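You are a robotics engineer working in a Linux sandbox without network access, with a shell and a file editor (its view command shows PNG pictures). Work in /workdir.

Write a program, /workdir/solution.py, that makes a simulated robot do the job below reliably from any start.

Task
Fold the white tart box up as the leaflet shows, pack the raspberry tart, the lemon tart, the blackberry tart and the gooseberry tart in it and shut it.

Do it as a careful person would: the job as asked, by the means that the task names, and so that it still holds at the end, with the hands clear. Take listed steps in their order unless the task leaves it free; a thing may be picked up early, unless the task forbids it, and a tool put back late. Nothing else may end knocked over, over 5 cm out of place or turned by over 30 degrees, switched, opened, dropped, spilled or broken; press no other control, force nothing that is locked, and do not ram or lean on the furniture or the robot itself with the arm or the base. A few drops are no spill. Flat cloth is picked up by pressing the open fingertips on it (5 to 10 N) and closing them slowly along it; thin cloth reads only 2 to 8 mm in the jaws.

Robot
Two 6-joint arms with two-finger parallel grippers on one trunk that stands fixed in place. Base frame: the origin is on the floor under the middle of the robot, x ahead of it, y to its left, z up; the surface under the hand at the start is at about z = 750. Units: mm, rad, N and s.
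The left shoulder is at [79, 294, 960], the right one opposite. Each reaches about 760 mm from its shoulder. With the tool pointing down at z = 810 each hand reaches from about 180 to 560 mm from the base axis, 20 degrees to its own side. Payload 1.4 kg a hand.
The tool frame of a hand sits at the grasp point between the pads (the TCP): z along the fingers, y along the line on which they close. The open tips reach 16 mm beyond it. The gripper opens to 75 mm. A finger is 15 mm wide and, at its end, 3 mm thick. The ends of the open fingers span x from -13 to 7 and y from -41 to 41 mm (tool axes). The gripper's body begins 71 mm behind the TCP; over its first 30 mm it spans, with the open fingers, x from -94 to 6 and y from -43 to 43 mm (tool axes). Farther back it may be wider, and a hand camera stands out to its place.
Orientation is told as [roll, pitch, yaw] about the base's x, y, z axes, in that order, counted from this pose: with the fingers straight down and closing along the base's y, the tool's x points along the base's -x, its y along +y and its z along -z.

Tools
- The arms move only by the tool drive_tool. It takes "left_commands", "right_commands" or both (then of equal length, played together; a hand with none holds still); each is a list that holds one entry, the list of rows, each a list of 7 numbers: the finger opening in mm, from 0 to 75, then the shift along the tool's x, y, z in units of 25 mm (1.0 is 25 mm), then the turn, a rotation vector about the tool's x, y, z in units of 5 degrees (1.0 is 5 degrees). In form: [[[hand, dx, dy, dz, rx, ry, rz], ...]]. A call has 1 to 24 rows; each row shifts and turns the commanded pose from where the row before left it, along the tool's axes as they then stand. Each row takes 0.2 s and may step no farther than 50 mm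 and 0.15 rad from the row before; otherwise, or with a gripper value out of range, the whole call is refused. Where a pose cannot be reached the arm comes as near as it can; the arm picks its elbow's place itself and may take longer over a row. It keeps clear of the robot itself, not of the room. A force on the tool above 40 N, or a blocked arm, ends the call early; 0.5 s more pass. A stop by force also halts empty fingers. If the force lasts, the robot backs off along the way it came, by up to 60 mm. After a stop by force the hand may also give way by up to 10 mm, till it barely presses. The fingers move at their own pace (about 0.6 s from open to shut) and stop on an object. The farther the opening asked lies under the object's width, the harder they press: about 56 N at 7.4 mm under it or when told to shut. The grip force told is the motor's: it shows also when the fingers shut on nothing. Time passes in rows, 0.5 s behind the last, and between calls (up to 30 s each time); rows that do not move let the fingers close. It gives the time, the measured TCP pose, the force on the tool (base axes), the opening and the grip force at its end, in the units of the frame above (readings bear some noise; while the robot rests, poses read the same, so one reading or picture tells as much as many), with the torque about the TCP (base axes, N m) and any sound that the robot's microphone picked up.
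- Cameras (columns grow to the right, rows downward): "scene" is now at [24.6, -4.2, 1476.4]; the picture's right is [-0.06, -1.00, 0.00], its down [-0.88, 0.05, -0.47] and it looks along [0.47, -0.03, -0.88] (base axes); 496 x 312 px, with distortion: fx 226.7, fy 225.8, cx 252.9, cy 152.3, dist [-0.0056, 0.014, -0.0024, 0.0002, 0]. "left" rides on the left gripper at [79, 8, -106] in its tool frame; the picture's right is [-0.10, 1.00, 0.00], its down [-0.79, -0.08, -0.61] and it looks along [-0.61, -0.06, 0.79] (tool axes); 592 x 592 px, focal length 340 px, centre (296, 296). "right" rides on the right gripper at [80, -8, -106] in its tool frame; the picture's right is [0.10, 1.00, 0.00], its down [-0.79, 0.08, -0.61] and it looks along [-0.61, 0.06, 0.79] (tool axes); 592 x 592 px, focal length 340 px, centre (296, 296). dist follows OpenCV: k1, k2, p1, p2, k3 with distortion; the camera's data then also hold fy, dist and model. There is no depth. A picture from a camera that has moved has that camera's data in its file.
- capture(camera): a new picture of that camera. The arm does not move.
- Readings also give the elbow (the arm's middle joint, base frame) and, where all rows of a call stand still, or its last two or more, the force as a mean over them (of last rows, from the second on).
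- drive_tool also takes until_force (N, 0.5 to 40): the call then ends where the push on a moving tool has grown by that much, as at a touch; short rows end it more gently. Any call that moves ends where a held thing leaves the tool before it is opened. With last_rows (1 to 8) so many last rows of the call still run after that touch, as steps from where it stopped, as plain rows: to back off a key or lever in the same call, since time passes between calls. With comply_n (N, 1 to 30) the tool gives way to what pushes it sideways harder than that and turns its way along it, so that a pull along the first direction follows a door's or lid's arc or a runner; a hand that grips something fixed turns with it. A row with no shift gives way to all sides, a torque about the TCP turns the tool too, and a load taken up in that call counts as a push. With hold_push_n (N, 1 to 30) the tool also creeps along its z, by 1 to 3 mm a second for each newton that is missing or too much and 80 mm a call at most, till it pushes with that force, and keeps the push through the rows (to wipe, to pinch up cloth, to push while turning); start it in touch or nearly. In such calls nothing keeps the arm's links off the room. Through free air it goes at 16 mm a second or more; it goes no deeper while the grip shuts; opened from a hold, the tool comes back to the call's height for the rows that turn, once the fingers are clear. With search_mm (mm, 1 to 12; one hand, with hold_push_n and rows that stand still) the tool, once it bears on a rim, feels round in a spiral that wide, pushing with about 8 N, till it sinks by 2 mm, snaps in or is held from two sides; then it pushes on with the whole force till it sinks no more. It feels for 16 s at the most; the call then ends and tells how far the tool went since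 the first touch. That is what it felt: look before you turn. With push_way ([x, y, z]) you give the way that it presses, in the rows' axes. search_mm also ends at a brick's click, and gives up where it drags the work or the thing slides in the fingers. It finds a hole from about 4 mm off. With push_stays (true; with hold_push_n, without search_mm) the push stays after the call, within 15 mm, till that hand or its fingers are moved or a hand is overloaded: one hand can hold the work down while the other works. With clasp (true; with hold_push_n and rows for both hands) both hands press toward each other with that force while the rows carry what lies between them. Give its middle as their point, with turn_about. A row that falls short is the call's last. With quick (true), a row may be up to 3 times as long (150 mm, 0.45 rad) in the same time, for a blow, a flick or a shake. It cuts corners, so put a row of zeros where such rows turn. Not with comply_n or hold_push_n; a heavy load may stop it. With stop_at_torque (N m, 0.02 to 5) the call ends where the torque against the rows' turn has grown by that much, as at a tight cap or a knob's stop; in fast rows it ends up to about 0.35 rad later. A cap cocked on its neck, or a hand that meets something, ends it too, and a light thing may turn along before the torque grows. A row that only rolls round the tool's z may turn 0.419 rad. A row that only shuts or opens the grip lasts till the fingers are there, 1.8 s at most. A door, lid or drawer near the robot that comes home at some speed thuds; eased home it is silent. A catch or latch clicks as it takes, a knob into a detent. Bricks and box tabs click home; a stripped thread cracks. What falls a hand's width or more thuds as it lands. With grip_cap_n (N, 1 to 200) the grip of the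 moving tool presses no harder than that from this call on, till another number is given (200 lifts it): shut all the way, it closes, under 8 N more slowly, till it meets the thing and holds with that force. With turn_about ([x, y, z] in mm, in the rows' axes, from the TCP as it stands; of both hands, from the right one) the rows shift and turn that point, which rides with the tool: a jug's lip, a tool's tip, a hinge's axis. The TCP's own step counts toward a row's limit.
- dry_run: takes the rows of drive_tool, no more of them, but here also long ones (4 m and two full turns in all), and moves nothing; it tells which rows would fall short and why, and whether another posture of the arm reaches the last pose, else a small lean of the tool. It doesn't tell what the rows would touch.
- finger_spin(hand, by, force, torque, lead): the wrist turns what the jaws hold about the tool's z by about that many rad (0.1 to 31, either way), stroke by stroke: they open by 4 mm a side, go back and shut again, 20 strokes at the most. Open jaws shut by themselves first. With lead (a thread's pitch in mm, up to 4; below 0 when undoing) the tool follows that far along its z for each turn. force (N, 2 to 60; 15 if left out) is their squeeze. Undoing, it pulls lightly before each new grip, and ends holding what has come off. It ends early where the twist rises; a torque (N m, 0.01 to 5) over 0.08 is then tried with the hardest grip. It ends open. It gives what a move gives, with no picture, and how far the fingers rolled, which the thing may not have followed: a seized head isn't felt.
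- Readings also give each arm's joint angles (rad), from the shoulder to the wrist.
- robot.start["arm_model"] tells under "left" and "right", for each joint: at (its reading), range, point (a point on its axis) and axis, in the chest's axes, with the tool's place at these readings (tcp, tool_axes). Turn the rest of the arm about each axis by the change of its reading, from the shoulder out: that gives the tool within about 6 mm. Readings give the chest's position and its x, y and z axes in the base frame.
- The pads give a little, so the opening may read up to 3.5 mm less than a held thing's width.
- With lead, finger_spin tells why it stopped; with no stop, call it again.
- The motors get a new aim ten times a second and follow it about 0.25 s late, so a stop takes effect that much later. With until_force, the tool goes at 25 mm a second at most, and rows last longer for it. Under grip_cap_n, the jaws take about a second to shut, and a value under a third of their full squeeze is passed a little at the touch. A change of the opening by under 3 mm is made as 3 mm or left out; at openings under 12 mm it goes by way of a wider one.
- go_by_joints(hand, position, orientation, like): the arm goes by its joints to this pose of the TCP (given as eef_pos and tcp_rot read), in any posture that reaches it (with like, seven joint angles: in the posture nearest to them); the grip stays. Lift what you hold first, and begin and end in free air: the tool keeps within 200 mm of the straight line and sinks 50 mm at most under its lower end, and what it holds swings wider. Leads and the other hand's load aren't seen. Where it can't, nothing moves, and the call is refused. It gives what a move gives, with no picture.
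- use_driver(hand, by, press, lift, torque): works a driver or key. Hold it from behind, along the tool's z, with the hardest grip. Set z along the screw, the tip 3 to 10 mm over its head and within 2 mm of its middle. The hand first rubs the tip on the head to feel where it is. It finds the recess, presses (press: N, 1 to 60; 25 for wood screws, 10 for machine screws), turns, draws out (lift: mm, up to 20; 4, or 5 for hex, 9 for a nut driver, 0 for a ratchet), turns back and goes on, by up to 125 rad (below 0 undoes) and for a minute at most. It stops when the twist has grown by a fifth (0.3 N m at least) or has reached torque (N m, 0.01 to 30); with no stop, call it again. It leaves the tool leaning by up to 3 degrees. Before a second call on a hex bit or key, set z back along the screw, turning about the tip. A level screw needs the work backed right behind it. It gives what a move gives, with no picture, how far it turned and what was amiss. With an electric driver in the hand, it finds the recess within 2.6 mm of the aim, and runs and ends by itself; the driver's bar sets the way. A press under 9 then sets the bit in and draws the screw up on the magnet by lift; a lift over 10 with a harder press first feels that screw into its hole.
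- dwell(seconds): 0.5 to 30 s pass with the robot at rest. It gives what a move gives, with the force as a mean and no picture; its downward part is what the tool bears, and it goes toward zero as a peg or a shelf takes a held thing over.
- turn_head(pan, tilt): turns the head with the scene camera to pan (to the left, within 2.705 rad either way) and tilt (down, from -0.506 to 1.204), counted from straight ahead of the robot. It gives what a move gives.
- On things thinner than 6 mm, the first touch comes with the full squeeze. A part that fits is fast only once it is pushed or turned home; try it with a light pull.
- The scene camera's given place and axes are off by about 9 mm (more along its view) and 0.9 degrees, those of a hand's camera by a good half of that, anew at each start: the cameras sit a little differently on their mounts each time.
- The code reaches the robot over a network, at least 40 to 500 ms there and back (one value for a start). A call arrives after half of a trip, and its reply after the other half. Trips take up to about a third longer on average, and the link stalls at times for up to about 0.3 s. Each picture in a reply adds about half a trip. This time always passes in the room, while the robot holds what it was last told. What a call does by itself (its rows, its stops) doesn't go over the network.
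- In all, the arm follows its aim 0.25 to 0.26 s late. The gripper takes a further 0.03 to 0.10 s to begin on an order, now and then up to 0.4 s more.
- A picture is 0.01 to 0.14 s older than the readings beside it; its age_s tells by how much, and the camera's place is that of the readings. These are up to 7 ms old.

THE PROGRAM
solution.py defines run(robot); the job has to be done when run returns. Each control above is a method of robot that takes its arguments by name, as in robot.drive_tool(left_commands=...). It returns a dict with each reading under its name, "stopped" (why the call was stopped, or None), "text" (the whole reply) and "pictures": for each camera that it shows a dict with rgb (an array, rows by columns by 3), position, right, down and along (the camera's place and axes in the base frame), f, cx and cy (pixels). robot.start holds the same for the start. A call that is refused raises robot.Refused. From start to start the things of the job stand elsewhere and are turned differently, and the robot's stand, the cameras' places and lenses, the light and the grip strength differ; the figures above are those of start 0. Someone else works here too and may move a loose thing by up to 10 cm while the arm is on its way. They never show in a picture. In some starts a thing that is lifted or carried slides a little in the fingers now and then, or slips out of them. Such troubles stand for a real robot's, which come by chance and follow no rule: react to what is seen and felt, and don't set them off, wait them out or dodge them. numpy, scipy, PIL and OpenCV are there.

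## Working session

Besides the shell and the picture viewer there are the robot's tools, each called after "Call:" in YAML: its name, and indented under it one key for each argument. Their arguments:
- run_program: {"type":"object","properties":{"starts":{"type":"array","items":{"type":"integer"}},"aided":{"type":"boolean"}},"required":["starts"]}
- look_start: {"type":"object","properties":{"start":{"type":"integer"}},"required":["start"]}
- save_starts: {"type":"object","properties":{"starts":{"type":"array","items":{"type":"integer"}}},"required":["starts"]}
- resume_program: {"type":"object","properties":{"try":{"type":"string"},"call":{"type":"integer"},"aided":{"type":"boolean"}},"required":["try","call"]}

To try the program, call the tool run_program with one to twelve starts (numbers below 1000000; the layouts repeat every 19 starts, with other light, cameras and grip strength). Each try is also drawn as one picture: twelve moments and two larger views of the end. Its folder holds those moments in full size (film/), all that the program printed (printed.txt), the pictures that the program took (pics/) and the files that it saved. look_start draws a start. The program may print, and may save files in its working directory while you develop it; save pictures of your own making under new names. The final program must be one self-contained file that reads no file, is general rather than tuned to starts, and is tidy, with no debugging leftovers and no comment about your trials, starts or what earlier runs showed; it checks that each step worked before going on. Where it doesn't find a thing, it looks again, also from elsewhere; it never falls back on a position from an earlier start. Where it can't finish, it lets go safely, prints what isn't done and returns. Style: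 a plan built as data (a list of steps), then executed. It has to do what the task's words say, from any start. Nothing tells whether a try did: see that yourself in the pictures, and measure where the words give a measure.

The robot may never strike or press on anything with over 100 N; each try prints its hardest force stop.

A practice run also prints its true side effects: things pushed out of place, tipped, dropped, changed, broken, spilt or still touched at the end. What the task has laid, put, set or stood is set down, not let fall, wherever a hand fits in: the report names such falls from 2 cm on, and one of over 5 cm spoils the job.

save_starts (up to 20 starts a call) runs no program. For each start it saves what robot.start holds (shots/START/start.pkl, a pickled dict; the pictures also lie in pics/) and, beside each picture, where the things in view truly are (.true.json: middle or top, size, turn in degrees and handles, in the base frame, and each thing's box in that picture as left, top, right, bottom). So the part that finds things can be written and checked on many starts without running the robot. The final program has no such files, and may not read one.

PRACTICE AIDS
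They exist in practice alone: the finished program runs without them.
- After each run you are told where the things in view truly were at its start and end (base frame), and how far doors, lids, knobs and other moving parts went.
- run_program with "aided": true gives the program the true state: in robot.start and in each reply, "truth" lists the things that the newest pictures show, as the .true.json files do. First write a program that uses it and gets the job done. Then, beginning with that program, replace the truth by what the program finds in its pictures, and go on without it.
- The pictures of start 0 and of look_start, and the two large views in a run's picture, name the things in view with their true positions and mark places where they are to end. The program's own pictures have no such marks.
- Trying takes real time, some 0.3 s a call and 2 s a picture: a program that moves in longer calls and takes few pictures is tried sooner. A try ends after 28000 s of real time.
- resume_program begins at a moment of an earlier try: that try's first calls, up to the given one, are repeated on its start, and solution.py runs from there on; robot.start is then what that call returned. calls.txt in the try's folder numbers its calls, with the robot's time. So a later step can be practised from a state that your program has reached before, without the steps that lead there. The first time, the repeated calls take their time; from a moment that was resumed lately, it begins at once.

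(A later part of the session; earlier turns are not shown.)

Call:
run_program:
  starts: [2021,1019,58,76,111,114,1015,2014,2033,56,73,1009]
  aided: true

```text
start 2021: the program ran to its end; ended at 817 s after 474 calls; force stops 0; side effects: none; picture: runs/137_start2021/film.png
truly, at the start (base frame, mm): white tart box middle [378.0, -173.0, 751.0], turned -153.0 degrees; raspberry tart middle [341.0, 102.0, 763.0], turned 66.0 degrees; white tart box inside top [379.0, -175.0, 753.0], turned -153.0 degrees; lemon tart middle [376.0, 181.0, 763.0], turned 66.0 degrees; blackberry tart middle [262.0, 137.0, 763.0], turned 66.0 degrees; gooseberry tart middle [297.0, 216.0, 763.0], turned 66.0 degrees; white tart box front wall middle [325.0, -69.0, 751.0], turned to -0.0 degrees (shut 90.0, open 0.0); small baking sheet middle [319.0, 159.0, 755.0], turned 66.0 degrees; white tart box wall top middle [313.0, -45.0, 751.0], turned to -0.0 degrees (shut 90.0, open 0.0); white tart box inner wall middle [300.0, -20.0, 751.0], turned to 0.0 degrees (shut 90.0, open 0.0); white tart box right front ear middle [226.0, -119.0, 751.0], turned to -0.0 degrees (shut 90.0, open 0.0); white tart box right side middle [279.0, -223.0, 751.0], turned to 0.0 degrees (shut 90.0, open 0.0); white tart box left front ear middle [424.0, -18.0, 751.0], turned to -0.0 degrees (shut 90.0, open 0.0); white tart box left side middle [477.0, -123.0, 751.0], turned to 0.0 degrees (shut 90.0, open 0.0); white tart box back wall middle [431.0, -277.0, 751.0], turned to -0.0 degrees (shut 90.0, open 0.0); white tart box right back ear middle [332.0, -327.0, 751.0], turned to 0.0 degrees (shut 90.0, open 0.0)
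truly, at the end (base frame, mm): white tart box middle [378.0, -173.0, 751.0], turned -153.0 degrees; raspberry tart middle [328.0, 130.0, 763.0], turned 68.0 degrees; white tart box inside top [379.0, -175.0, 753.0], turned -153.0 degrees; lemon tart middle [376.0, 184.0, 763.0], turned 66.0 degrees; blackberry tart middle [262.0, 138.0, 763.0], turned 63.0 degrees; gooseberry tart middle [297.0, 218.0, 763.0], turned 61.0 degrees; white tart box right back ear middle [332.0, -327.0, 751.0], turned to 0.0 degrees (shut 90.0, open 0.0); white tart box right lid wing middle [393.0, -424.0, 751.0], turned to 0.0 degrees (shut 90.0, open 0.0); white tart box right side middle [279.0, -223.0, 751.0], turned to 0.0 degrees (shut 90.0, open 0.0); white tart box back wall middle [431.0, -277.0, 751.0], turned to -0.0 degrees (shut 90.0, open 0.0); white tart box lid middle [481.0, -376.0, 751.0], turned to 0.0 degrees (shut 90.0, open 0.0); small baking sheet middle [319.0, 159.0, 755.0], turned 66.0 degrees; white tart box right front ear middle [226.0, -119.0, 751.0], turned to -0.0 degrees (shut 90.0, open 0.0); white tart box lid flap middle [530.0, -470.0, 751.0], turned to 0.0 degrees (shut 90.0, open 0.0); white tart box left back ear middle [530.0, -226.0, 751.0], turned to 0.0 degrees (shut 90.0, open 0.0); white tart box front wall middle [325.0, -69.0, 751.0], turned to -0.0 degrees (shut 90.0, open 0.0)
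truly, parts that move: white tart box front wall turns from 90 (shut) to 0 (open) degrees: -0 at the start, -0 to -0 on the way, -0 at the end; white tart box wall top turns from 90 (shut) to 0 (open) degrees: -0 at the start, -0 to -0 on the way, -0 at the end; white tart box inner wall turns from 90 (shut) to 0 (open) degrees: 0 at the start, 0 to 0 on the way, 0 at the end; white tart box right front ear turns from 90 (shut) to 0 (open) degrees: -0 at the start, -0 to -0 on the way, -0 at the end; white tart box right side turns from 90 (shut) to 0 (open) degrees: 0 at the start, 0 to 0 on the way, 0 at the end; white tart box left front ear turns from 90 (shut) to 0 (open) degrees: -0 at the start, -0 to -0 on the way, -0 at the end; white tart box left side turns from 90 (shut) to 0 (open) degrees: 0 at the start, 0 to 0 on the way, 0 at the end; white tart box back wall turns from 90 (shut) to 0 (open) degrees: -0 at the start, -0 to -0 on the way, -0 at the end
The box is folded, packed and shut.

start 1019: the program ran to its end; ended at 526 s after 306 calls; force stops 0; side effects: tart blackberry broken; picture: runs/137_start1019/film.png
truly, at the start (base frame, mm): white tart box middle [417.0, -142.0, 751.0], turned 159.0 degrees; raspberry tart middle [462.0, 158.0, 763.0], turned 96.0 degrees; white tart box inside top [416.0, -143.0, 753.0], turned 159.0 degrees; lemon tart middle [453.0, 244.0, 763.0], turned 96.0 degrees; blackberry tart middle [376.0, 149.0, 763.0], turned 96.0 degrees; gooseberry tart middle [367.0, 235.0, 763.0], turned 96.0 degrees; white tart box right side middle [313.0, -102.0, 751.0], turned to 0.0 degrees (shut 90.0, open 0.0); white tart box right front ear middle [355.0, 8.0, 751.0], turned to -0.0 degrees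 (shut 90.0, open 0.0); small baking sheet middle [414.0, 197.0, 755.0], turned 96.0 degrees; white tart box right back ear middle [272.0, -210.0, 751.0], turned to 0.0 degrees (shut 90.0, open 0.0); white tart box front wall middle [459.0, -33.0, 751.0], turned to -0.0 degrees (shut 90.0, open 0.0); white tart box wall top middle [469.0, -7.0, 751.0], turned to -0.0 degrees (shut 90.0, open 0.0); white tart box inner wall middle [478.0, 19.0, 751.0], turned to 0.0 degrees (shut 90.0, open 0.0); white tart box back wall middle [376.0, -250.0, 751.0], turned to -0.0 degrees (shut 90.0, open 0.0); white tart box right lid wing middle [240.0, -321.0, 751.0], turned to 0.0 degrees (shut 90.0, open 0.0); white tart box left side middle [521.0, -181.0, 751.0], turned to 0.0 degrees (shut 90.0, open 0.0)
truly, at the end (base frame, mm): white tart box middle [417.0, -142.0, 751.0], turned 159.0 degrees; raspberry tart middle [479.0, 145.0, 763.0], turned 88.0 degrees; white tart box inside top [416.0, -143.0, 753.0], turned 159.0 degrees; lemon tart middle [456.0, 255.0, 763.0], turned 94.0 degrees; blackberry tart middle [447.0, 203.0, 762.0], turned 82.0 degrees; gooseberry tart middle [366.0, 236.0, 763.0], turned 95.0 degrees; white tart box right lid wing middle [240.0, -321.0, 751.0], turned to 0.0 degrees (shut 90.0, open 0.0); white tart box lid flap middle [298.0, -453.0, 751.0], turned to 0.0 degrees (shut 90.0, open 0.0); white tart box lid middle [336.0, -354.0, 751.0], turned to 0.0 degrees (shut 90.0, open 0.0); white tart box right back ear middle [272.0, -210.0, 751.0], turned to 0.0 degrees (shut 90.0, open 0.0); white tart box left lid wing middle [429.0, -393.0, 751.0], turned to 0.0 degrees (shut 90.0, open 0.0); white tart box back wall middle [376.0, -250.0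, 751.0], turned to -0.0 degrees (shut 90.0, open 0.0); small baking sheet middle [414.0, 197.0, 755.0], turned 96.0 degrees; white tart box left back ear middle [480.0, -289.0, 751.0], turned to 0.0 degrees (shut 90.0, open 0.0); white tart box right side middle [313.0, -102.0, 751.0], turned to 0.0 degrees (shut 90.0, open 0.0); white tart box left side middle [521.0, -181.0, 751.0], turned to 0.0 degrees (shut 90.0, open 0.0)
truly, parts that move: white tart box right side turns from 90 (shut) to 0 (open) degrees: 0 at the start, 0 to 0 on the way, 0 at the end; white tart box right front ear turns from 90 (shut) to 0 (open) degrees: -0 at the start, -0 to -0 on the way, -0 at the end; white tart box right back ear turns from 90 (shut) to 0 (open) degrees: 0 at the start, 0 to 0 on the way, 0 at the end; white tart box front wall turns from 90 (shut) to 0 (open) degrees: -0 at the start, -0 to -0 on the way, -0 at the end; white tart box wall top turns from 90 (shut) to 0 (open) degrees: -0 at the start, -0 to -0 on the way, -0 at the end; white tart box inner wall turns from 90 (shut) to 0 (open) degrees: 0 at the start, 0 to 0 on the way, 0 at the end; white tart box back wall turns from 90 (shut) to 0 (open) degrees: -0 at the start, -0 to -0 on the way, -0 at the end; white tart box right lid wing turns from 90 (shut) to 0 (open) degrees: 0 at the start, 0 to 0 on the way, 0 at the end
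The box is folded, packed and shut.

start 58: the program ran to its end; ended at 916 s after 441 calls; force stops 0; side effects: none; picture: runs/137_start58/film.png
truly, at the start (base frame, mm): white tart box middle [386.0, -235.0, 751.0], turned -152.0 degrees; raspberry tart middle [450.0, 44.0, 763.0], turned 65.0 degrees; white tart box inside top [387.0, -237.0, 753.0], turned -152.0 degrees; lemon tart middle [486.0, 122.0, 763.0], turned 65.0 degrees; blackberry tart middle [372.0, 80.0, 763.0], turned 65.0 degrees; gooseberry tart middle [408.0, 158.0, 763.0], turned 65.0 degrees; white tart box front wall middle [331.0, -133.0, 751.0], turned to -0.0 degrees (shut 90.0, open 0.0); white tart box wall top middle [318.0, -108.0, 751.0], turned to -0.0 degrees (shut 90.0, open 0.0); white tart box right side middle [288.0, -288.0, 751.0], turned to 0.0 degrees (shut 90.0, open 0.0); white tart box right front ear middle [233.0, -184.0, 751.0], turned to -0.0 degrees (shut 90.0, open 0.0); white tart box inner wall middle [305.0, -84.0, 751.0], turned to 0.0 degrees (shut 90.0, open 0.0); white tart box left side middle [484.0, -183.0, 751.0], turned to 0.0 degrees (shut 90.0, open 0.0); white tart box left front ear middle [429.0, -79.0, 751.0], turned to -0.0 degrees (shut 90.0, open 0.0); white tart box back wall middle [441.0, -338.0, 751.0], turned to -0.0 degrees (shut 90.0, open 0.0); white tart box right back ear middle [343.0, -390.0, 751.0], turned to 0.0 degrees (shut 90.0, open 0.0); white tart box left back ear middle [539.0, -285.0, 751.0], turned to 0.0 degrees (shut 90.0, open 0.0)
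truly, at the end (base frame, mm): white tart box middle [386.0, -235.0, 751.0], turned -152.0 degrees; raspberry tart middle [446.0, 43.0, 763.0], turned 69.0 degrees; white tart box inside top [387.0, -237.0, 753.0], turned -152.0 degrees; lemon tart middle [487.0, 124.0, 763.0], turned 69.0 degrees; blackberry tart middle [376.0, 77.0, 763.0], turned 62.0 degrees; gooseberry tart middle [407.0, 159.0, 763.0], turned 69.0 degrees; white tart box right back ear middle [343.0, -390.0, 751.0], turned to 0.0 degrees (shut 90.0, open 0.0); white tart box right side middle [288.0, -288.0, 751.0], turned to 0.0 degrees (shut 90.0, open 0.0); white tart box right lid wing middle [406.0, -486.0, 751.0], turned to 0.0 degrees (shut 90.0, open 0.0); white tart box right front ear middle [233.0, -184.0, 751.0], turned to -0.0 degrees (shut 90.0, open 0.0); white tart box back wall middle [441.0, -338.0, 751.0], turned to -0.0 degrees (shut 90.0, open 0.0); white tart box lid middle [494.0, -436.0, 751.0], turned to 0.0 degrees (shut 90.0, open 0.0); white tart box front wall middle [331.0, -133.0, 751.0], turned to -0.0 degrees (shut 90.0, open 0.0); white tart box wall top middle [318.0, -108.0, 751.0], turned to -0.0 degrees (shut 90.0, open 0.0); white tart box inner wall middle [305.0, -84.0, 751.0], turned to 0.0 degrees (shut 90.0, open 0.0); small baking sheet middle [429.0, 102.0, 755.0], turned 65.0 degrees
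truly, parts that move: white tart box front wall turns from 90 (shut) to 0 (open) degrees: -0 at the start, -0 to -0 on the way, -0 at the end; white tart box wall top turns from 90 (shut) to 0 (open) degrees: -0 at the start, -0 to -0 on the way, -0 at the end; white tart box right side turns from 90 (shut) to 0 (open) degrees: 0 at the start, 0 to 0 on the way, 0 at the end; white tart box right front ear turns from 90 (shut) to 0 (open) degrees: -0 at the start, -0 to -0 on the way, -0 at the end; white tart box inner wall turns from 90 (shut) to 0 (open) degrees: 0 at the start, 0 to 0 on the way, 0 at the end; white tart box left side turns from 90 (shut) to 0 (open) degrees: 0 at the start, 0 to 0 on the way, 0 at the end; white tart box left front ear turns from 90 (shut) to 0 (open) degrees: -0 at the start, -0 to -0 on the way, -0 at the end; white tart box back wall turns from 90 (shut) to 0 (open) degrees: -0 at the start, -0 to -0 on the way, -0 at the end
The box is folded, packed and shut.

start 76: the program ran to its end; ended at 891 s after 476 calls; force stops 0; side effects: none; picture: runs/137_start76/film.png
truly, at the start (base frame, mm): white tart box middle [444.0, -156.0, 751.0], turned 166.0 degrees; raspberry tart middle [341.0, 183.0, 763.0], turned -32.0 degrees; white tart box inside top [444.0, -158.0, 753.0], turned 166.0 degrees; lemon tart middle [415.0, 138.0, 763.0], turned -32.0 degrees; blackberry tart middle [386.0, 256.0, 763.0], turned -32.0 degrees; gooseberry tart middle [460.0, 211.0, 763.0], turned -32.0 degrees; white tart box right side middle [336.0, -129.0, 751.0], turned to 0.0 degrees (shut 90.0, open 0.0); white tart box right front ear middle [365.0, -16.0, 751.0], turned to -0.0 degrees (shut 90.0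, open 0.0); white tart box right back ear middle [309.0, -242.0, 751.0], turned to 0.0 degrees (shut 90.0, open 0.0); white tart box front wall middle [472.0, -44.0, 751.0], turned to -0.0 degrees (shut 90.0, open 0.0); white tart box wall top middle [479.0, -17.0, 751.0], turned to -0.0 degrees (shut 90.0, open 0.0); white tart box back wall middle [416.0, -269.0, 751.0], turned to -0.0 degrees (shut 90.0, open 0.0); white tart box inner wall middle [486.0, 10.0, 751.0], turned to 0.0 degrees (shut 90.0, open 0.0); white tart box left side middle [552.0, -183.0, 751.0], turned to 0.0 degrees (shut 90.0, open 0.0); white tart box right lid wing middle [290.0, -356.0, 751.0], turned to 0.0 degrees (shut 90.0, open 0.0); white tart box left front ear middle [580.0, -69.0, 751.0], turned to -0.0 degrees (shut 90.0, open 0.0)
truly, at the end (base frame, mm): white tart box middle [444.0, -156.0, 751.0], turned 166.0 degrees; raspberry tart middle [343.0, 184.0, 763.0], turned -34.0 degrees; white tart box inside top [444.0, -158.0, 753.0], turned 166.0 degrees; lemon tart middle [421.0, 140.0, 763.0], turned -35.0 degrees; blackberry tart middle [387.0, 254.0, 763.0], turned -40.0 degrees; gooseberry tart middle [465.0, 215.0, 763.0], turned -32.0 degrees; white tart box right lid wing middle [290.0, -356.0, 751.0], turned to 0.0 degrees (shut 90.0, open 0.0); white tart box lid flap middle [363.0, -480.0, 751.0], turned to 0.0 degrees (shut 90.0, open 0.0); white tart box lid middle [389.0, -377.0, 751.0], turned to 0.0 degrees (shut 90.0, open 0.0); white tart box right back ear middle [309.0, -242.0, 751.0], turned to 0.0 degrees (shut 90.0, open 0.0); white tart box back wall middle [416.0, -269.0, 751.0], turned to -0.0 degrees (shut 90.0, open 0.0); white tart box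 left lid wing middle [487.0, -405.0, 751.0], turned to 0.0 degrees (shut 90.0, open 0.0); small baking sheet middle [400.0, 197.0, 755.0], turned -32.0 degrees; white tart box right side middle [336.0, -129.0, 751.0], turned to 0.0 degrees (shut 90.0, open 0.0); white tart box left back ear middle [524.0, -296.0, 751.0], turned to 0.0 degrees (shut 90.0, open 0.0); white tart box left side middle [552.0, -183.0, 751.0], turned to 0.0 degrees (shut 90.0, open 0.0)
truly, parts that move: white tart box right side turns from 90 (shut) to 0 (open) degrees: 0 at the start, 0 to 0 on the way, 0 at the end; white tart box right front ear turns from 90 (shut) to 0 (open) degrees: -0 at the start, -0 to -0 on the way, -0 at the end; white tart box right back ear turns from 90 (shut) to 0 (open) degrees: 0 at the start, 0 to 0 on the way, 0 at the end; white tart box front wall turns from 90 (shut) to 0 (open) degrees: -0 at the start, -0 to -0 on the way, -0 at the end; white tart box wall top turns from 90 (shut) to 0 (open) degrees: -0 at the start, -0 to -0 on the way, -0 at the end; white tart box back wall turns from 90 (shut) to 0 (open) degrees: -0 at the start, -0 to -0 on the way, -0 at the end; white tart box inner wall turns from 90 (shut) to 0 (open) degrees: 0 at the start, 0 to 0 on the way, 0 at the end; white tart box left side turns from 90 (shut) to 0 (open) degrees: 0 at the start, 0 to 0 on the way, 0 at the end
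The box is folded, packed and shut.

start 111: the program ran to its end; ended at 892 s after 462 calls; force stops 0; side effects: none; picture: runs/137_start111/film.png
truly, at the start (base frame, mm): white tart box middle [296.0, -219.0, 751.0], turned 164.0 degrees; raspberry tart middle [491.0, 167.0, 763.0], turned -167.0 degrees; white tart box inside top [296.0, -220.0, 753.0], turned 164.0 degrees; lemon tart middle [407.0, 148.0, 763.0], turned -167.0 degrees; blackberry tart middle [511.0, 84.0, 763.0], turned -167.0 degrees; gooseberry tart middle [427.0, 64.0, 763.0], turned -167.0 degrees; white tart box front wall middle [327.0, -107.0, 751.0], turned to -0.0 degrees (shut 90.0, open 0.0); white tart box wall top middle [335.0, -80.0, 751.0], turned to -0.0 degrees (shut 90.0, open 0.0); white tart box inner wall middle [342.0, -53.0, 751.0], turned to 0.0 degrees (shut 90.0, open 0.0); white tart box right front ear middle [221.0, -76.0, 751.0], turned to -0.0 degrees (shut 90.0, open 0.0); white tart box left front ear middle [435.0, -135.0, 751.0], turned to -0.0 degrees (shut 90.0, open 0.0); white tart box right side middle [189.0, -189.0, 751.0], turned to 0.0 degrees (shut 90.0, open 0.0); white tart box left side middle [403.0, -248.0, 751.0], turned to 0.0 degrees (shut 90.0, open 0.0); white tart box back wall middle [265.0, -331.0, 751.0], turned to -0.0 degrees (shut 90.0, open 0.0); small baking sheet middle [459.0, 116.0, 755.0], turned -167.0 degrees; white tart box left back ear middle [372.0, -360.0, 751.0], turned to 0.0 degrees (shut 90.0, open 0.0)
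truly, at the end (base frame, mm): white tart box middle [296.0, -219.0, 751.0], turned 164.0 degrees; raspberry tart middle [496.0, 167.0, 763.0], turned -167.0 degrees; white tart box inside top [296.0, -220.0, 753.0], turned 164.0 degrees; lemon tart middle [405.0, 149.0, 763.0], turned -168.0 degrees; blackberry tart middle [515.0, 89.0, 763.0], turned -170.0 degrees; gooseberry tart middle [426.0, 64.0, 763.0], turned -170.0 degrees; white tart box lid middle [235.0, -438.0, 751.0], turned to 0.0 degrees (shut 90.0, open 0.0); white tart box back wall middle [265.0, -331.0, 751.0], turned to -0.0 degrees (shut 90.0, open 0.0); white tart box right lid wing middle [137.0, -414.0, 751.0], turned to 0.0 degrees (shut 90.0, open 0.0); white tart box left lid wing middle [332.0, -468.0, 751.0], turned to 0.0 degrees (shut 90.0, open 0.0); white tart box right back ear middle [158.0, -301.0, 751.0], turned to 0.0 degrees (shut 90.0, open 0.0); white tart box lid flap middle [207.0, -540.0, 751.0], turned to 0.0 degrees (shut 90.0, open 0.0); white tart box left back ear middle [372.0, -360.0, 751.0], turned to 0.0 degrees (shut 90.0, open 0.0); white tart box right side middle [189.0, -189.0, 751.0], turned to 0.0 degrees (shut 90.0, open 0.0); white tart box left side middle [403.0, -248.0, 751.0], turned to 0.0 degrees (shut 90.0, open 0.0); white tart box front wall middle [327.0, -107.0, 751.0], turned to -0.0 degrees (shut 90.0, open 0.0)
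truly, parts that move: white tart box front wall turns from 90 (shut) to 0 (open) degrees: -0 at the start, -0 to -0 on the way, -0 at the end; white tart box wall top turns from 90 (shut) to 0 (open) degrees: -0 at the start, -0 to -0 on the way, -0 at the end; white tart box inner wall turns from 90 (shut) to 0 (open) degrees: 0 at the start, 0 to 0 on the way, 0 at the end; white tart box right front ear turns from 90 (shut) to 0 (open) degrees: -0 at the start, -0 to -0 on the way, -0 at the end; white tart box left front ear turns from 90 (shut) to 0 (open) degrees: -0 at the start, -0 to -0 on the way, -0 at the end; white tart box right side turns from 90 (shut) to 0 (open) degrees: 0 at the start, 0 to 0 on the way, 0 at the end; white tart box left side turns from 90 (shut) to 0 (open) degrees: 0 at the start, 0 to 0 on the way, 0 at the end; white tart box back wall turns from 90 (shut) to 0 (open) degrees: -0 at the start, -0 to -0 on the way, -0 at the end
The box is folded, packed and shut.

start 114: the program ran to its end; ended at 842 s after 474 calls; force stops 0; side effects: none; picture: runs/137_start114/film.png
truly, at the start (base frame, mm): white tart box middle [444.0, -156.0, 751.0], turned 166.0 degrees; raspberry tart middle [341.0, 183.0, 763.0], turned -32.0 degrees; white tart box inside top [444.0, -158.0, 753.0], turned 166.0 degrees; lemon tart middle [415.0, 138.0, 763.0], turned -32.0 degrees; blackberry tart middle [386.0, 256.0, 763.0], turned -32.0 degrees; gooseberry tart middle [460.0, 211.0, 763.0], turned -32.0 degrees; white tart box right side middle [336.0, -129.0, 751.0], turned to 0.0 degrees (shut 90.0, open 0.0); white tart box right front ear middle [365.0, -16.0, 751.0], turned to -0.0 degrees (shut 90.0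, open 0.0); small baking sheet middle [401.0, 197.0, 755.0], turned -32.0 degrees; white tart box right back ear middle [309.0, -242.0, 751.0], turned to 0.0 degrees (shut 90.0, open 0.0); white tart box front wall middle [472.0, -44.0, 751.0], turned to -0.0 degrees (shut 90.0, open 0.0); white tart box wall top middle [479.0, -17.0, 751.0], turned to -0.0 degrees (shut 90.0, open 0.0); white tart box inner wall middle [486.0, 10.0, 751.0], turned to 0.0 degrees (shut 90.0, open 0.0); white tart box back wall middle [416.0, -269.0, 751.0], turned to -0.0 degrees (shut 90.0, open 0.0); white tart box right lid wing middle [290.0, -356.0, 751.0], turned to 0.0 degrees (shut 90.0, open 0.0); white tart box left side middle [552.0, -183.0, 751.0], turned to 0.0 degrees (shut 90.0, open 0.0)
truly, at the end (base frame, mm): white tart box middle [444.0, -156.0, 751.0], turned 166.0 degrees; raspberry tart middle [343.0, 186.0, 763.0], turned -35.0 degrees; white tart box inside top [444.0, -158.0, 753.0], turned 166.0 degrees; lemon tart middle [417.0, 140.0, 763.0], turned -37.0 degrees; blackberry tart middle [386.0, 257.0, 763.0], turned -35.0 degrees; gooseberry tart middle [461.0, 212.0, 763.0], turned -34.0 degrees; white tart box right lid wing middle [290.0, -356.0, 751.0], turned to 0.0 degrees (shut 90.0, open 0.0); white tart box lid middle [389.0, -377.0, 751.0], turned to 0.0 degrees (shut 90.0, open 0.0); white tart box lid flap middle [363.0, -480.0, 751.0], turned to 0.0 degrees (shut 90.0, open 0.0); white tart box right back ear middle [309.0, -242.0, 751.0], turned to 0.0 degrees (shut 90.0, open 0.0); white tart box back wall middle [416.0, -269.0, 751.0], turned to -0.0 degrees (shut 90.0, open 0.0); white tart box left lid wing middle [487.0, -405.0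, 751.0], turned to 0.0 degrees (shut 90.0, open 0.0); small baking sheet middle [400.0, 197.0, 755.0], turned -32.0 degrees; white tart box right side middle [336.0, -129.0, 751.0], turned to 0.0 degrees (shut 90.0, open 0.0); white tart box left back ear middle [524.0, -296.0, 751.0], turned to 0.0 degrees (shut 90.0, open 0.0); white tart box left side middle [552.0, -183.0, 751.0], turned to 0.0 degrees (shut 90.0, open 0.0)
truly, parts that move: white tart box right side turns from 90 (shut) to 0 (open) degrees: 0 at the start, 0 to 0 on the way, 0 at the end; white tart box right front ear turns from 90 (shut) to 0 (open) degrees: -0 at the start, -0 to -0 on the way, -0 at the end; white tart box right back ear turns from 90 (shut) to 0 (open) degrees: 0 at the start, 0 to 0 on the way, 0 at the end; white tart box front wall turns from 90 (shut) to 0 (open) degrees: -0 at the start, -0 to -0 on the way, -0 at the end; white tart box wall top turns from 90 (shut) to 0 (open) degrees: -0 at the start, -0 to -0 on the way, -0 at the end; white tart box inner wall turns from 90 (shut) to 0 (open) degrees: 0 at the start, 0 to 0 on the way, 0 at the end; white tart box back wall turns from 90 (shut) to 0 (open) degrees: -0 at the start, -0 to -0 on the way, -0 at the end; white tart box right lid wing turns from 90 (shut) to 0 (open) degrees: 0 at the start, 0 to 0 on the way, 0 at the end
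The box is folded, packed and shut.

start 1015: the program ran to its end; ended at 886 s after 478 calls; force stops 0; side effects: none; picture: runs/137_start1015/film.png
truly, at the start (base frame, mm): white tart box middle [319.0, -92.0, 751.0], turned -150.0 degrees; raspberry tart middle [418.0, 313.0, 763.0], turned -164.0 degrees; white tart box inside top [320.0, -94.0, 753.0], turned -150.0 degrees; lemon tart middle [335.0, 289.0, 763.0], turned -164.0 degrees; blackberry tart middle [442.0, 230.0, 763.0], turned -164.0 degrees; gooseberry tart middle [359.0, 206.0, 763.0], turned -164.0 degrees; white tart box front wall middle [261.0, 8.0, 751.0], turned to -0.0 degrees (shut 90.0, open 0.0); white tart box wall top middle [247.0, 33.0, 751.0], turned to -0.0 degrees (shut 90.0, open 0.0); white tart box inner wall middle [234.0, 56.0, 751.0], turned to 0.0 degrees (shut 90.0, open 0.0); small baking sheet middle [388.0, 260.0, 755.0], turned -164.0 degrees; white tart box right front ear middle [164.0, -46.0, 751.0], turned to -0.0 degrees (shut 90.0, open 0.0); white tart box left front ear middle [357.0, 65.0, 751.0], turned to -0.0 degrees (shut 90.0, open 0.0); white tart box right side middle [223.0, -148.0, 751.0], turned to 0.0 degrees (shut 90.0, open 0.0); white tart box left side middle [416.0, -37.0, 751.0], turned to 0.0 degrees (shut 90.0, open 0.0); white tart box back wall middle [377.0, -193.0, 751.0], turned to -0.0 degrees (shut 90.0, open 0.0); white tart box right back ear middle [281.0, -248.0, 751.0], turned to 0.0 degrees (shut 90.0, open 0.0)
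truly, at the end (base frame, mm): white tart box middle [319.0, -92.0, 751.0], turned -150.0 degrees; raspberry tart middle [424.0, 311.0, 763.0], turned -165.0 degrees; white tart box inside top [320.0, -94.0, 753.0], turned -150.0 degrees; lemon tart middle [333.0, 289.0, 763.0], turned -160.0 degrees; blackberry tart middle [441.0, 233.0, 763.0], turned -163.0 degrees; gooseberry tart middle [356.0, 205.0, 763.0], turned -163.0 degrees; white tart box right lid wing middle [347.0, -343.0, 751.0], turned to 0.0 degrees (shut 90.0, open 0.0); white tart box right back ear middle [281.0, -248.0, 751.0], turned to 0.0 degrees (shut 90.0, open 0.0); small baking sheet middle [388.0, 260.0, 755.0], turned -164.0 degrees; white tart box lid middle [433.0, -289.0, 751.0], turned to 0.0 degrees (shut 90.0, open 0.0); white tart box right side middle [223.0, -148.0, 751.0], turned to 0.0 degrees (shut 90.0, open 0.0); white tart box back wall middle [377.0, -193.0, 751.0], turned to -0.0 degrees (shut 90.0, open 0.0); white tart box lid flap middle [486.0, -382.0, 751.0], turned to 0.0 degrees (shut 90.0, open 0.0); white tart box left lid wing middle [522.0, -242.0, 751.0], turned to 0.0 degrees (shut 90.0, open 0.0); white tart box inner wall middle [234.0, 56.0, 751.0], turned to 0.0 degrees (shut 90.0, open 0.0); white tart box left front ear middle [357.0, 65.0, 751.0], turned to -0.0 degrees (shut 90.0, open 0.0)
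truly, parts that move: white tart box front wall turns from 90 (shut) to 0 (open) degrees: -0 at the start, -0 to -0 on the way, -0 at the end; white tart box wall top turns from 90 (shut) to 0 (open) degrees: -0 at the start, -0 to -0 on the way, -0 at the end; white tart box inner wall turns from 90 (shut) to 0 (open) degrees: 0 at the start, 0 to 0 on the way, 0 at the end; white tart box right front ear turns from 90 (shut) to 0 (open) degrees: -0 at the start, -0 to -0 on the way, -0 at the end; white tart box left front ear turns from 90 (shut) to 0 (open) degrees: -0 at the start, -0 to -0 on the way, -0 at the end; white tart box right side turns from 90 (shut) to 0 (open) degrees: 0 at the start, 0 to 0 on the way, 0 at the end; white tart box left side turns from 90 (shut) to 0 (open) degrees: 0 at the start, 0 to 0 on the way, 0 at the end; white tart box back wall turns from 90 (shut) to 0 (open) degrees: -0 at the start, -0 to -0 on the way, -0 at the end
The box is folded, packed and shut.

start 2014: the program ran to its end; ended at 916 s after 474 calls; force stops 0; side effects: none; picture: runs/137_start2014/film.png
truly, at the start (base frame, mm): white tart box middle [444.0, -156.0, 751.0], turned 166.0 degrees; raspberry tart middle [341.0, 183.0, 763.0], turned -32.0 degrees; white tart box inside top [444.0, -158.0, 753.0], turned 166.0 degrees; lemon tart middle [415.0, 138.0, 763.0], turned -32.0 degrees; blackberry tart middle [386.0, 256.0, 763.0], turned -32.0 degrees; gooseberry tart middle [460.0, 211.0, 763.0], turned -32.0 degrees; small baking sheet middle [401.0, 197.0, 755.0], turned -32.0 degrees; white tart box right side middle [336.0, -129.0, 751.0], turned to 0.0 degrees (shut 90.0, open 0.0); white tart box right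 front ear middle [365.0, -16.0, 751.0], turned to -0.0 degrees (shut 90.0, open 0.0); white tart box right back ear middle [309.0, -242.0, 751.0], turned to 0.0 degrees (shut 90.0, open 0.0); white tart box front wall middle [472.0, -44.0, 751.0], turned to -0.0 degrees (shut 90.0, open 0.0); white tart box back wall middle [416.0, -269.0, 751.0], turned to -0.0 degrees (shut 90.0, open 0.0); white tart box wall top middle [479.0, -17.0, 751.0], turned to -0.0 degrees (shut 90.0, open 0.0); white tart box inner wall middle [486.0, 10.0, 751.0], turned to 0.0 degrees (shut 90.0, open 0.0); white tart box right lid wing middle [290.0, -356.0, 751.0], turned to 0.0 degrees (shut 90.0, open 0.0); white tart box left side middle [552.0, -183.0, 751.0], turned to 0.0 degrees (shut 90.0, open 0.0)
truly, at the end (base frame, mm): white tart box middle [444.0, -156.0, 751.0], turned 166.0 degrees; raspberry tart middle [344.0, 185.0, 763.0], turned -33.0 degrees; white tart box inside top [444.0, -158.0, 753.0], turned 166.0 degrees; lemon tart middle [417.0, 140.0, 763.0], turned -35.0 degrees; blackberry tart middle [384.0, 257.0, 763.0], turned -40.0 degrees; gooseberry tart middle [463.0, 215.0, 763.0], turned -35.0 degrees; white tart box right lid wing middle [290.0, -356.0, 751.0], turned to 0.0 degrees (shut 90.0, open 0.0); white tart box lid flap middle [363.0, -480.0, 751.0], turned to 0.0 degrees (shut 90.0, open 0.0); white tart box lid middle [389.0, -377.0, 751.0], turned to 0.0 degrees (shut 90.0, open 0.0); white tart box right back ear middle [309.0, -242.0, 751.0], turned to 0.0 degrees (shut 90.0, open 0.0); white tart box back wall middle [416.0, -269.0, 751.0], turned to -0.0 degrees (shut 90.0, open 0.0); white tart box left lid wing middle [487.0, -405.0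, 751.0], turned to 0.0 degrees (shut 90.0, open 0.0); small baking sheet middle [400.0, 197.0, 755.0], turned -32.0 degrees; white tart box right side middle [336.0, -129.0, 751.0], turned to 0.0 degrees (shut 90.0, open 0.0); white tart box left back ear middle [524.0, -296.0, 751.0], turned to 0.0 degrees (shut 90.0, open 0.0); white tart box left side middle [552.0, -183.0, 751.0], turned to 0.0 degrees (shut 90.0, open 0.0)
truly, parts that move: white tart box right side turns from 90 (shut) to 0 (open) degrees: 0 at the start, 0 to 0 on the way, 0 at the end; white tart box right front ear turns from 90 (shut) to 0 (open) degrees: -0 at the start, -0 to -0 on the way, -0 at the end; white tart box right back ear turns from 90 (shut) to 0 (open) degrees: 0 at the start, 0 to 0 on the way, 0 at the end; white tart box front wall turns from 90 (shut) to 0 (open) degrees: -0 at the start, -0 to -0 on the way, -0 at the end; white tart box back wall turns from 90 (shut) to 0 (open) degrees: -0 at the start, -0 to -0 on the way, -0 at the end; white tart box wall top turns from 90 (shut) to 0 (open) degrees: -0 at the start, -0 to -0 on the way, -0 at the end; white tart box inner wall turns from 90 (shut) to 0 (open) degrees: 0 at the start, 0 to 0 on the way, 0 at the end; white tart box right lid wing turns from 90 (shut) to 0 (open) degrees: 0 at the start, 0 to 0 on the way, 0 at the end
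The box is folded, packed and shut.

start 2033: the program ran to its end; ended at 864 s after 448 calls; force stops 0; side effects: none; picture: runs/137_start2033/film.png
truly, at the start (base frame, mm): white tart box middle [444.0, -156.0, 751.0], turned 166.0 degrees; raspberry tart middle [341.0, 183.0, 763.0], turned -32.0 degrees; white tart box inside top [444.0, -158.0, 753.0], turned 166.0 degrees; lemon tart middle [415.0, 138.0, 763.0], turned -32.0 degrees; blackberry tart middle [386.0, 256.0, 763.0], turned -32.0 degrees; gooseberry tart middle [460.0, 211.0, 763.0], turned -32.0 degrees; white tart box right side middle [336.0, -129.0, 751.0], turned to 0.0 degrees (shut 90.0, open 0.0); white tart box right front ear middle [365.0, -16.0, 751.0], turned to -0.0 degrees (shut 90.0, open 0.0); small baking sheet middle [401.0, 197.0, 755.0], turned -32.0 degrees; white tart box right back ear middle [309.0, -242.0, 751.0], turned to 0.0 degrees (shut 90.0, open 0.0); white tart box front wall middle [472.0, -44.0, 751.0], turned to -0.0 degrees (shut 90.0, open 0.0); white tart box wall top middle [479.0, -17.0, 751.0], turned to -0.0 degrees (shut 90.0, open 0.0); white tart box inner wall middle [486.0, 10.0, 751.0], turned to 0.0 degrees (shut 90.0, open 0.0); white tart box back wall middle [416.0, -269.0, 751.0], turned to -0.0 degrees (shut 90.0, open 0.0); white tart box right lid wing middle [290.0, -356.0, 751.0], turned to 0.0 degrees (shut 90.0, open 0.0); white tart box left side middle [552.0, -183.0, 751.0], turned to 0.0 degrees (shut 90.0, open 0.0)
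truly, at the end (base frame, mm): white tart box middle [444.0, -156.0, 751.0], turned 166.0 degrees; raspberry tart middle [373.0, 194.0, 763.0], turned -34.0 degrees; white tart box inside top [444.0, -158.0, 753.0], turned 166.0 degrees; lemon tart middle [414.0, 135.0, 763.0], turned -33.0 degrees; blackberry tart middle [385.0, 257.0, 763.0], turned -35.0 degrees; gooseberry tart middle [468.0, 217.0, 763.0], turned -31.0 degrees; white tart box right lid wing middle [290.0, -356.0, 751.0], turned to 0.0 degrees (shut 90.0, open 0.0); white tart box lid flap middle [363.0, -480.0, 751.0], turned to 0.0 degrees (shut 90.0, open 0.0); white tart box lid middle [389.0, -377.0, 751.0], turned to 0.0 degrees (shut 90.0, open 0.0); white tart box right back ear middle [309.0, -242.0, 751.0], turned to 0.0 degrees (shut 90.0, open 0.0); white tart box back wall middle [416.0, -269.0, 751.0], turned to -0.0 degrees (shut 90.0, open 0.0); white tart box left lid wing middle [487.0, -405.0, 751.0], turned to 0.0 degrees (shut 90.0, open 0.0); small baking sheet middle [400.0, 197.0, 755.0], turned -32.0 degrees; white tart box right side middle [336.0, -129.0, 751.0], turned to 0.0 degrees (shut 90.0, open 0.0); white tart box left back ear middle [524.0, -296.0, 751.0], turned to 0.0 degrees (shut 90.0, open 0.0); white tart box left side middle [552.0, -183.0, 751.0], turned to 0.0 degrees (shut 90.0, open 0.0)
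truly, parts that move: white tart box right side turns from 90 (shut) to 0 (open) degrees: 0 at the start, 0 to 0 on the way, 0 at the end; white tart box right front ear turns from 90 (shut) to 0 (open) degrees: -0 at the start, -0 to -0 on the way, -0 at the end; white tart box right back ear turns from 90 (shut) to 0 (open) degrees: 0 at the start, 0 to 0 on the way, 0 at the end; white tart box front wall turns from 90 (shut) to 0 (open) degrees: -0 at the start, -0 to -0 on the way, -0 at the end; white tart box wall top turns from 90 (shut) to 0 (open) degrees: -0 at the start, -0 to -0 on the way, -0 at the end; white tart box inner wall turns from 90 (shut) to 0 (open) degrees: 0 at the start, 0 to 0 on the way, 0 at the end; white tart box back wall turns from 90 (shut) to 0 (open) degrees: -0 at the start, -0 to -0 on the way, -0 at the end; white tart box right lid wing turns from 90 (shut) to 0 (open) degrees: 0 at the start, 0 to 0 on the way, 0 at the end
The box is folded, packed and shut.

start 56: the program ran to its end; ended at 904 s after 480 calls; force stops 0; side effects: none; picture: runs/137_start56/film.png
truly, at the start (base frame, mm): white tart box middle [332.0, -243.0, 751.0], turned 168.0 degrees; raspberry tart middle [230.0, 67.0, 763.0], turned -16.0 degrees; white tart box inside top [332.0, -245.0, 753.0], turned 168.0 degrees; lemon tart middle [313.0, 44.0, 763.0], turned -16.0 degrees; blackberry tart middle [253.0, 150.0, 763.0], turned -16.0 degrees; gooseberry tart middle [336.0, 127.0, 763.0], turned -16.0 degrees; small baking sheet middle [283.0, 97.0, 755.0], turned -16.0 degrees; white tart box front wall middle [356.0, -129.0, 751.0], turned to -0.0 degrees (shut 90.0, open 0.0); white tart box wall top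 middle [362.0, -102.0, 751.0], turned to -0.0 degrees (shut 90.0, open 0.0); white tart box inner wall middle [367.0, -75.0, 751.0], turned to 0.0 degrees (shut 90.0, open 0.0); white tart box left front ear middle [465.0, -151.0, 751.0], turned to -0.0 degrees (shut 90.0, open 0.0); white tart box left side middle [441.0, -266.0, 751.0], turned to 0.0 degrees (shut 90.0, open 0.0); white tart box right front ear middle [248.0, -105.0, 751.0], turned to -0.0 degrees (shut 90.0, open 0.0); white tart box right side middle [224.0, -220.0, 751.0], turned to 0.0 degrees (shut 90.0, open 0.0); white tart box back wall middle [309.0, -357.0, 751.0], turned to -0.0 degrees (shut 90.0, open 0.0); white tart box left back ear middle [417.0, -379.0, 751.0], turned to 0.0 degrees (shut 90.0, open 0.0)
truly, at the end (base frame, mm): white tart box middle [332.0, -243.0, 751.0], turned 168.0 degrees; raspberry tart middle [234.0, 66.0, 763.0], turned -13.0 degrees; white tart box inside top [332.0, -245.0, 753.0], turned 168.0 degrees; lemon tart middle [316.0, 41.0, 763.0], turned -22.0 degrees; blackberry tart middle [256.0, 148.0, 763.0], turned -20.0 degrees; gooseberry tart middle [337.0, 127.0, 763.0], turned -18.0 degrees; white tart box right lid wing middle [186.0, -448.0, 751.0], turned to 0.0 degrees (shut 90.0, open 0.0); white tart box right back ear middle [200.0, -334.0, 751.0], turned to 0.0 degrees (shut 90.0, open 0.0); white tart box lid middle [286.0, -465.0, 751.0], turned to 0.0 degrees (shut 90.0, open 0.0); white tart box back wall middle [309.0, -357.0, 751.0], turned to -0.0 degrees (shut 90.0, open 0.0); white tart box lid flap middle [264.0, -570.0, 751.0], turned to 0.0 degrees (shut 90.0, open 0.0); white tart box left lid wing middle [384.0, -489.0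, 751.0], turned to 0.0 degrees (shut 90.0, open 0.0); white tart box right side middle [224.0, -220.0, 751.0], turned to 0.0 degrees (shut 90.0, open 0.0); white tart box left back ear middle [417.0, -379.0, 751.0], turned to 0.0 degrees (shut 90.0, open 0.0); white tart box left side middle [441.0, -266.0, 751.0], turned to 0.0 degrees (shut 90.0, open 0.0); white tart box right front ear middle [248.0, -105.0, 751.0], turned to -0.0 degrees (shut 90.0, open 0.0)
truly, parts that move: white tart box front wall turns from 90 (shut) to 0 (open) degrees: -0 at the start, -0 to -0 on the way, -0 at the end; white tart box wall top turns from 90 (shut) to 0 (open) degrees: -0 at the start, -0 to -0 on the way, -0 at the end; white tart box inner wall turns from 90 (shut) to 0 (open) degrees: 0 at the start, 0 to 0 on the way, 0 at the end; white tart box left front ear turns from 90 (shut) to 0 (open) degrees: -0 at the start, -0 to -0 on the way, -0 at the end; white tart box left side turns from 90 (shut) to 0 (open) degrees: 0 at the start, 0 to 0 on the way, 0 at the end; white tart box right front ear turns from 90 (shut) to 0 (open) degrees: -0 at the start, -0 to -0 on the way, -0 at the end; white tart box right side turns from 90 (shut) to 0 (open) degrees: 0 at the start, 0 to 0 on the way, 0 at the end; white tart box back wall turns from 90 (shut) to 0 (open) degrees: -0 at the start, -0 to -0 on the way, -0 at the end
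The box is folded, packed and shut.

start 73: the program ran to its end; ended at 819 s after 468 calls; force stops 0; side effects: none; picture: runs/137_start73/film.png
truly, at the start (base frame, mm): white tart box middle [296.0, -219.0, 751.0], turned 164.0 degrees; raspberry tart middle [491.0, 167.0, 763.0], turned -167.0 degrees; white tart box inside top [296.0, -220.0, 753.0], turned 164.0 degrees; lemon tart middle [407.0, 148.0, 763.0], turned -167.0 degrees; blackberry tart middle [511.0, 84.0, 763.0], turned -167.0 degrees; gooseberry tart middle [427.0, 64.0, 763.0], turned -167.0 degrees; white tart box front wall middle [327.0, -107.0, 751.0], turned to -0.0 degrees (shut 90.0, open 0.0); white tart box wall top middle [335.0, -80.0, 751.0], turned to -0.0 degrees (shut 90.0, open 0.0); white tart box inner wall middle [342.0, -53.0, 751.0], turned to 0.0 degrees (shut 90.0, open 0.0); white tart box right front ear middle [221.0, -76.0, 751.0], turned to -0.0 degrees (shut 90.0, open 0.0); white tart box left front ear middle [435.0, -135.0, 751.0], turned to -0.0 degrees (shut 90.0, open 0.0); white tart box right side middle [189.0, -189.0, 751.0], turned to 0.0 degrees (shut 90.0, open 0.0); white tart box left side middle [403.0, -248.0, 751.0], turned to 0.0 degrees (shut 90.0, open 0.0); white tart box back wall middle [265.0, -331.0, 751.0], turned to -0.0 degrees (shut 90.0, open 0.0); white tart box left back ear middle [372.0, -360.0, 751.0], turned to 0.0 degrees (shut 90.0, open 0.0); small baking sheet middle [459.0, 116.0, 755.0], turned -167.0 degrees
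truly, at the end (base frame, mm): white tart box middle [296.0, -219.0, 751.0], turned 164.0 degrees; raspberry tart middle [496.0, 168.0, 763.0], turned -166.0 degrees; white tart box inside top [296.0, -220.0, 753.0], turned 164.0 degrees; lemon tart middle [408.0, 149.0, 763.0], turned -168.0 degrees; blackberry tart middle [514.0, 90.0, 763.0], turned -169.0 degrees; gooseberry tart middle [425.0, 65.0, 763.0], turned -177.0 degrees; white tart box lid middle [235.0, -438.0, 751.0], turned to 0.0 degrees (shut 90.0, open 0.0); white tart box back wall middle [265.0, -331.0, 751.0], turned to -0.0 degrees (shut 90.0, open 0.0); white tart box right lid wing middle [137.0, -414.0, 751.0], turned to 0.0 degrees (shut 90.0, open 0.0); white tart box left lid wing middle [332.0, -468.0, 751.0], turned to 0.0 degrees (shut 90.0, open 0.0); white tart box right back ear middle [158.0, -301.0, 751.0], turned to 0.0 degrees (shut 90.0, open 0.0); white tart box lid flap middle [207.0, -540.0, 751.0], turned to 0.0 degrees (shut 90.0, open 0.0); white tart box left back ear middle [372.0, -360.0, 751.0], turned to 0.0 degrees (shut 90.0, open 0.0); white tart box right side middle [189.0, -189.0, 751.0], turned to 0.0 degrees (shut 90.0, open 0.0); white tart box left side middle [403.0, -248.0, 751.0], turned to 0.0 degrees (shut 90.0, open 0.0); white tart box front wall middle [327.0, -107.0, 751.0], turned to -0.0 degrees (shut 90.0, open 0.0)
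truly, parts that move: white tart box front wall turns from 90 (shut) to 0 (open) degrees: -0 at the start, -0 to -0 on the way, -0 at the end; white tart box wall top turns from 90 (shut) to 0 (open) degrees: -0 at the start, -0 to -0 on the way, -0 at the end; white tart box inner wall turns from 90 (shut) to 0 (open) degrees: 0 at the start, 0 to 0 on the way, 0 at the end; white tart box right front ear turns from 90 (shut) to 0 (open) degrees: -0 at the start, -0 to -0 on the way, -0 at the end; white tart box left front ear turns from 90 (shut) to 0 (open) degrees: -0 at the start, -0 to -0 on the way, -0 at the end; white tart box right side turns from 90 (shut) to 0 (open) degrees: 0 at the start, 0 to 0 on the way, 0 at the end; white tart box left side turns from 90 (shut) to 0 (open) degrees: 0 at the start, 0 to 0 on the way, 0 at the end; white tart box back wall turns from 90 (shut) to 0 (open) degrees: -0 at the start, -0 to -0 on the way, -0 at the end
The box is folded, packed and shut.

start 1009: the program ran to its end; ended at 820 s after 467 calls; force stops 0; side effects: none; picture: runs/137_start1009/film.png
truly, at the start (base frame, mm): white tart box middle [430.0, -143.0, 751.0], turned 162.0 degrees; raspberry tart middle [474.0, 174.0, 763.0], turned 87.0 degrees; white tart box inside top [429.0, -145.0, 753.0], turned 162.0 degrees; lemon tart middle [478.0, 260.0, 763.0], turned 87.0 degrees; blackberry tart middle [388.0, 179.0, 763.0], turned 87.0 degrees; gooseberry tart middle [392.0, 265.0, 763.0], turned 87.0 degrees; white tart box right side middle [324.0, -110.0, 751.0], turned to 0.0 degrees (shut 90.0, open 0.0); white tart box right front ear middle [359.0, 2.0, 751.0], turned to -0.0 degrees (shut 90.0,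 open 0.0); small baking sheet middle [433.0, 219.0, 755.0], turned 87.0 degrees; white tart box right back ear middle [289.0, -220.0, 751.0], turned to 0.0 degrees (shut 90.0, open 0.0); white tart box front wall middle [465.0, -32.0, 751.0], turned to -0.0 degrees (shut 90.0, open 0.0); white tart box back wall middle [395.0, -254.0, 751.0], turned to -0.0 degrees (shut 90.0, open 0.0); white tart box wall top middle [473.0, -6.0, 751.0], turned to -0.0 degrees (shut 90.0, open 0.0); white tart box inner wall middle [481.0, 20.0, 751.0], turned to 0.0 degrees (shut 90.0, open 0.0); white tart box left side middle [536.0, -177.0, 751.0], turned to 0.0 degrees (shut 90.0, open 0.0); white tart box right lid wing middle [264.0, -333.0, 751.0], turned to 0.0 degrees (shut 90.0, open 0.0)
truly, at the end (base frame, mm): white tart box middle [430.0, -143.0, 751.0], turned 162.0 degrees; raspberry tart middle [478.0, 171.0, 763.0], turned 87.0 degrees; white tart box inside top [429.0, -145.0, 753.0], turned 162.0 degrees; lemon tart middle [484.0, 258.0, 763.0], turned 82.0 degrees; blackberry tart middle [387.0, 181.0, 763.0], turned 85.0 degrees; gooseberry tart middle [414.0, 251.0, 763.0], turned 91.0 degrees; white tart box right lid wing middle [264.0, -333.0, 751.0], turned to 0.0 degrees (shut 90.0, open 0.0); white tart box lid flap middle [329.0, -461.0, 751.0], turned to 0.0 degrees (shut 90.0, open 0.0); white tart box lid middle [361.0, -360.0, 751.0], turned to 0.0 degrees (shut 90.0, open 0.0); white tart box right back ear middle [289.0, -220.0, 751.0], turned to 0.0 degrees (shut 90.0, open 0.0); white tart box back wall middle [395.0, -254.0, 751.0], turned to -0.0 degrees (shut 90.0, open 0.0); white tart box left lid wing middle [457.0, -394.0, 751.0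], turned to 0.0 degrees (shut 90.0, open 0.0); small baking sheet middle [433.0, 219.0, 755.0], turned 87.0 degrees; white tart box left back ear middle [501.0, -287.0, 751.0], turned to 0.0 degrees (shut 90.0, open 0.0); white tart box right side middle [324.0, -110.0, 751.0], turned to 0.0 degrees (shut 90.0, open 0.0); white tart box left side middle [536.0, -177.0, 751.0], turned to 0.0 degrees (shut 90.0, open 0.0)
truly, parts that move: white tart box right side turns from 90 (shut) to 0 (open) degrees: 0 at the start, 0 to 0 on the way, 0 at the end; white tart box right front ear turns from 90 (shut) to 0 (open) degrees: -0 at the start, -0 to -0 on the way, -0 at the end; white tart box right back ear turns from 90 (shut) to 0 (open) degrees: 0 at the start, 0 to 0 on the way, 0 at the end; white tart box front wall turns from 90 (shut) to 0 (open) degrees: -0 at the start, -0 to -0 on the way, -0 at the end; white tart box back wall turns from 90 (shut) to 0 (open) degrees: -0 at the start, -0 to -0 on the way, -0 at the end; white tart box wall top turns from 90 (shut) to 0 (open) degrees: -0 at the start, -0 to -0 on the way, -0 at the end; white tart box inner wall turns from 90 (shut) to 0 (open) degrees: 0 at the start, 0 to 0 on the way, 0 at the end; white tart box left side turns from 90 (shut) to 0 (open) degrees: 0 at the start, 0 to 0 on the way, 0 at the end
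The box is folded, packed and shut.
```

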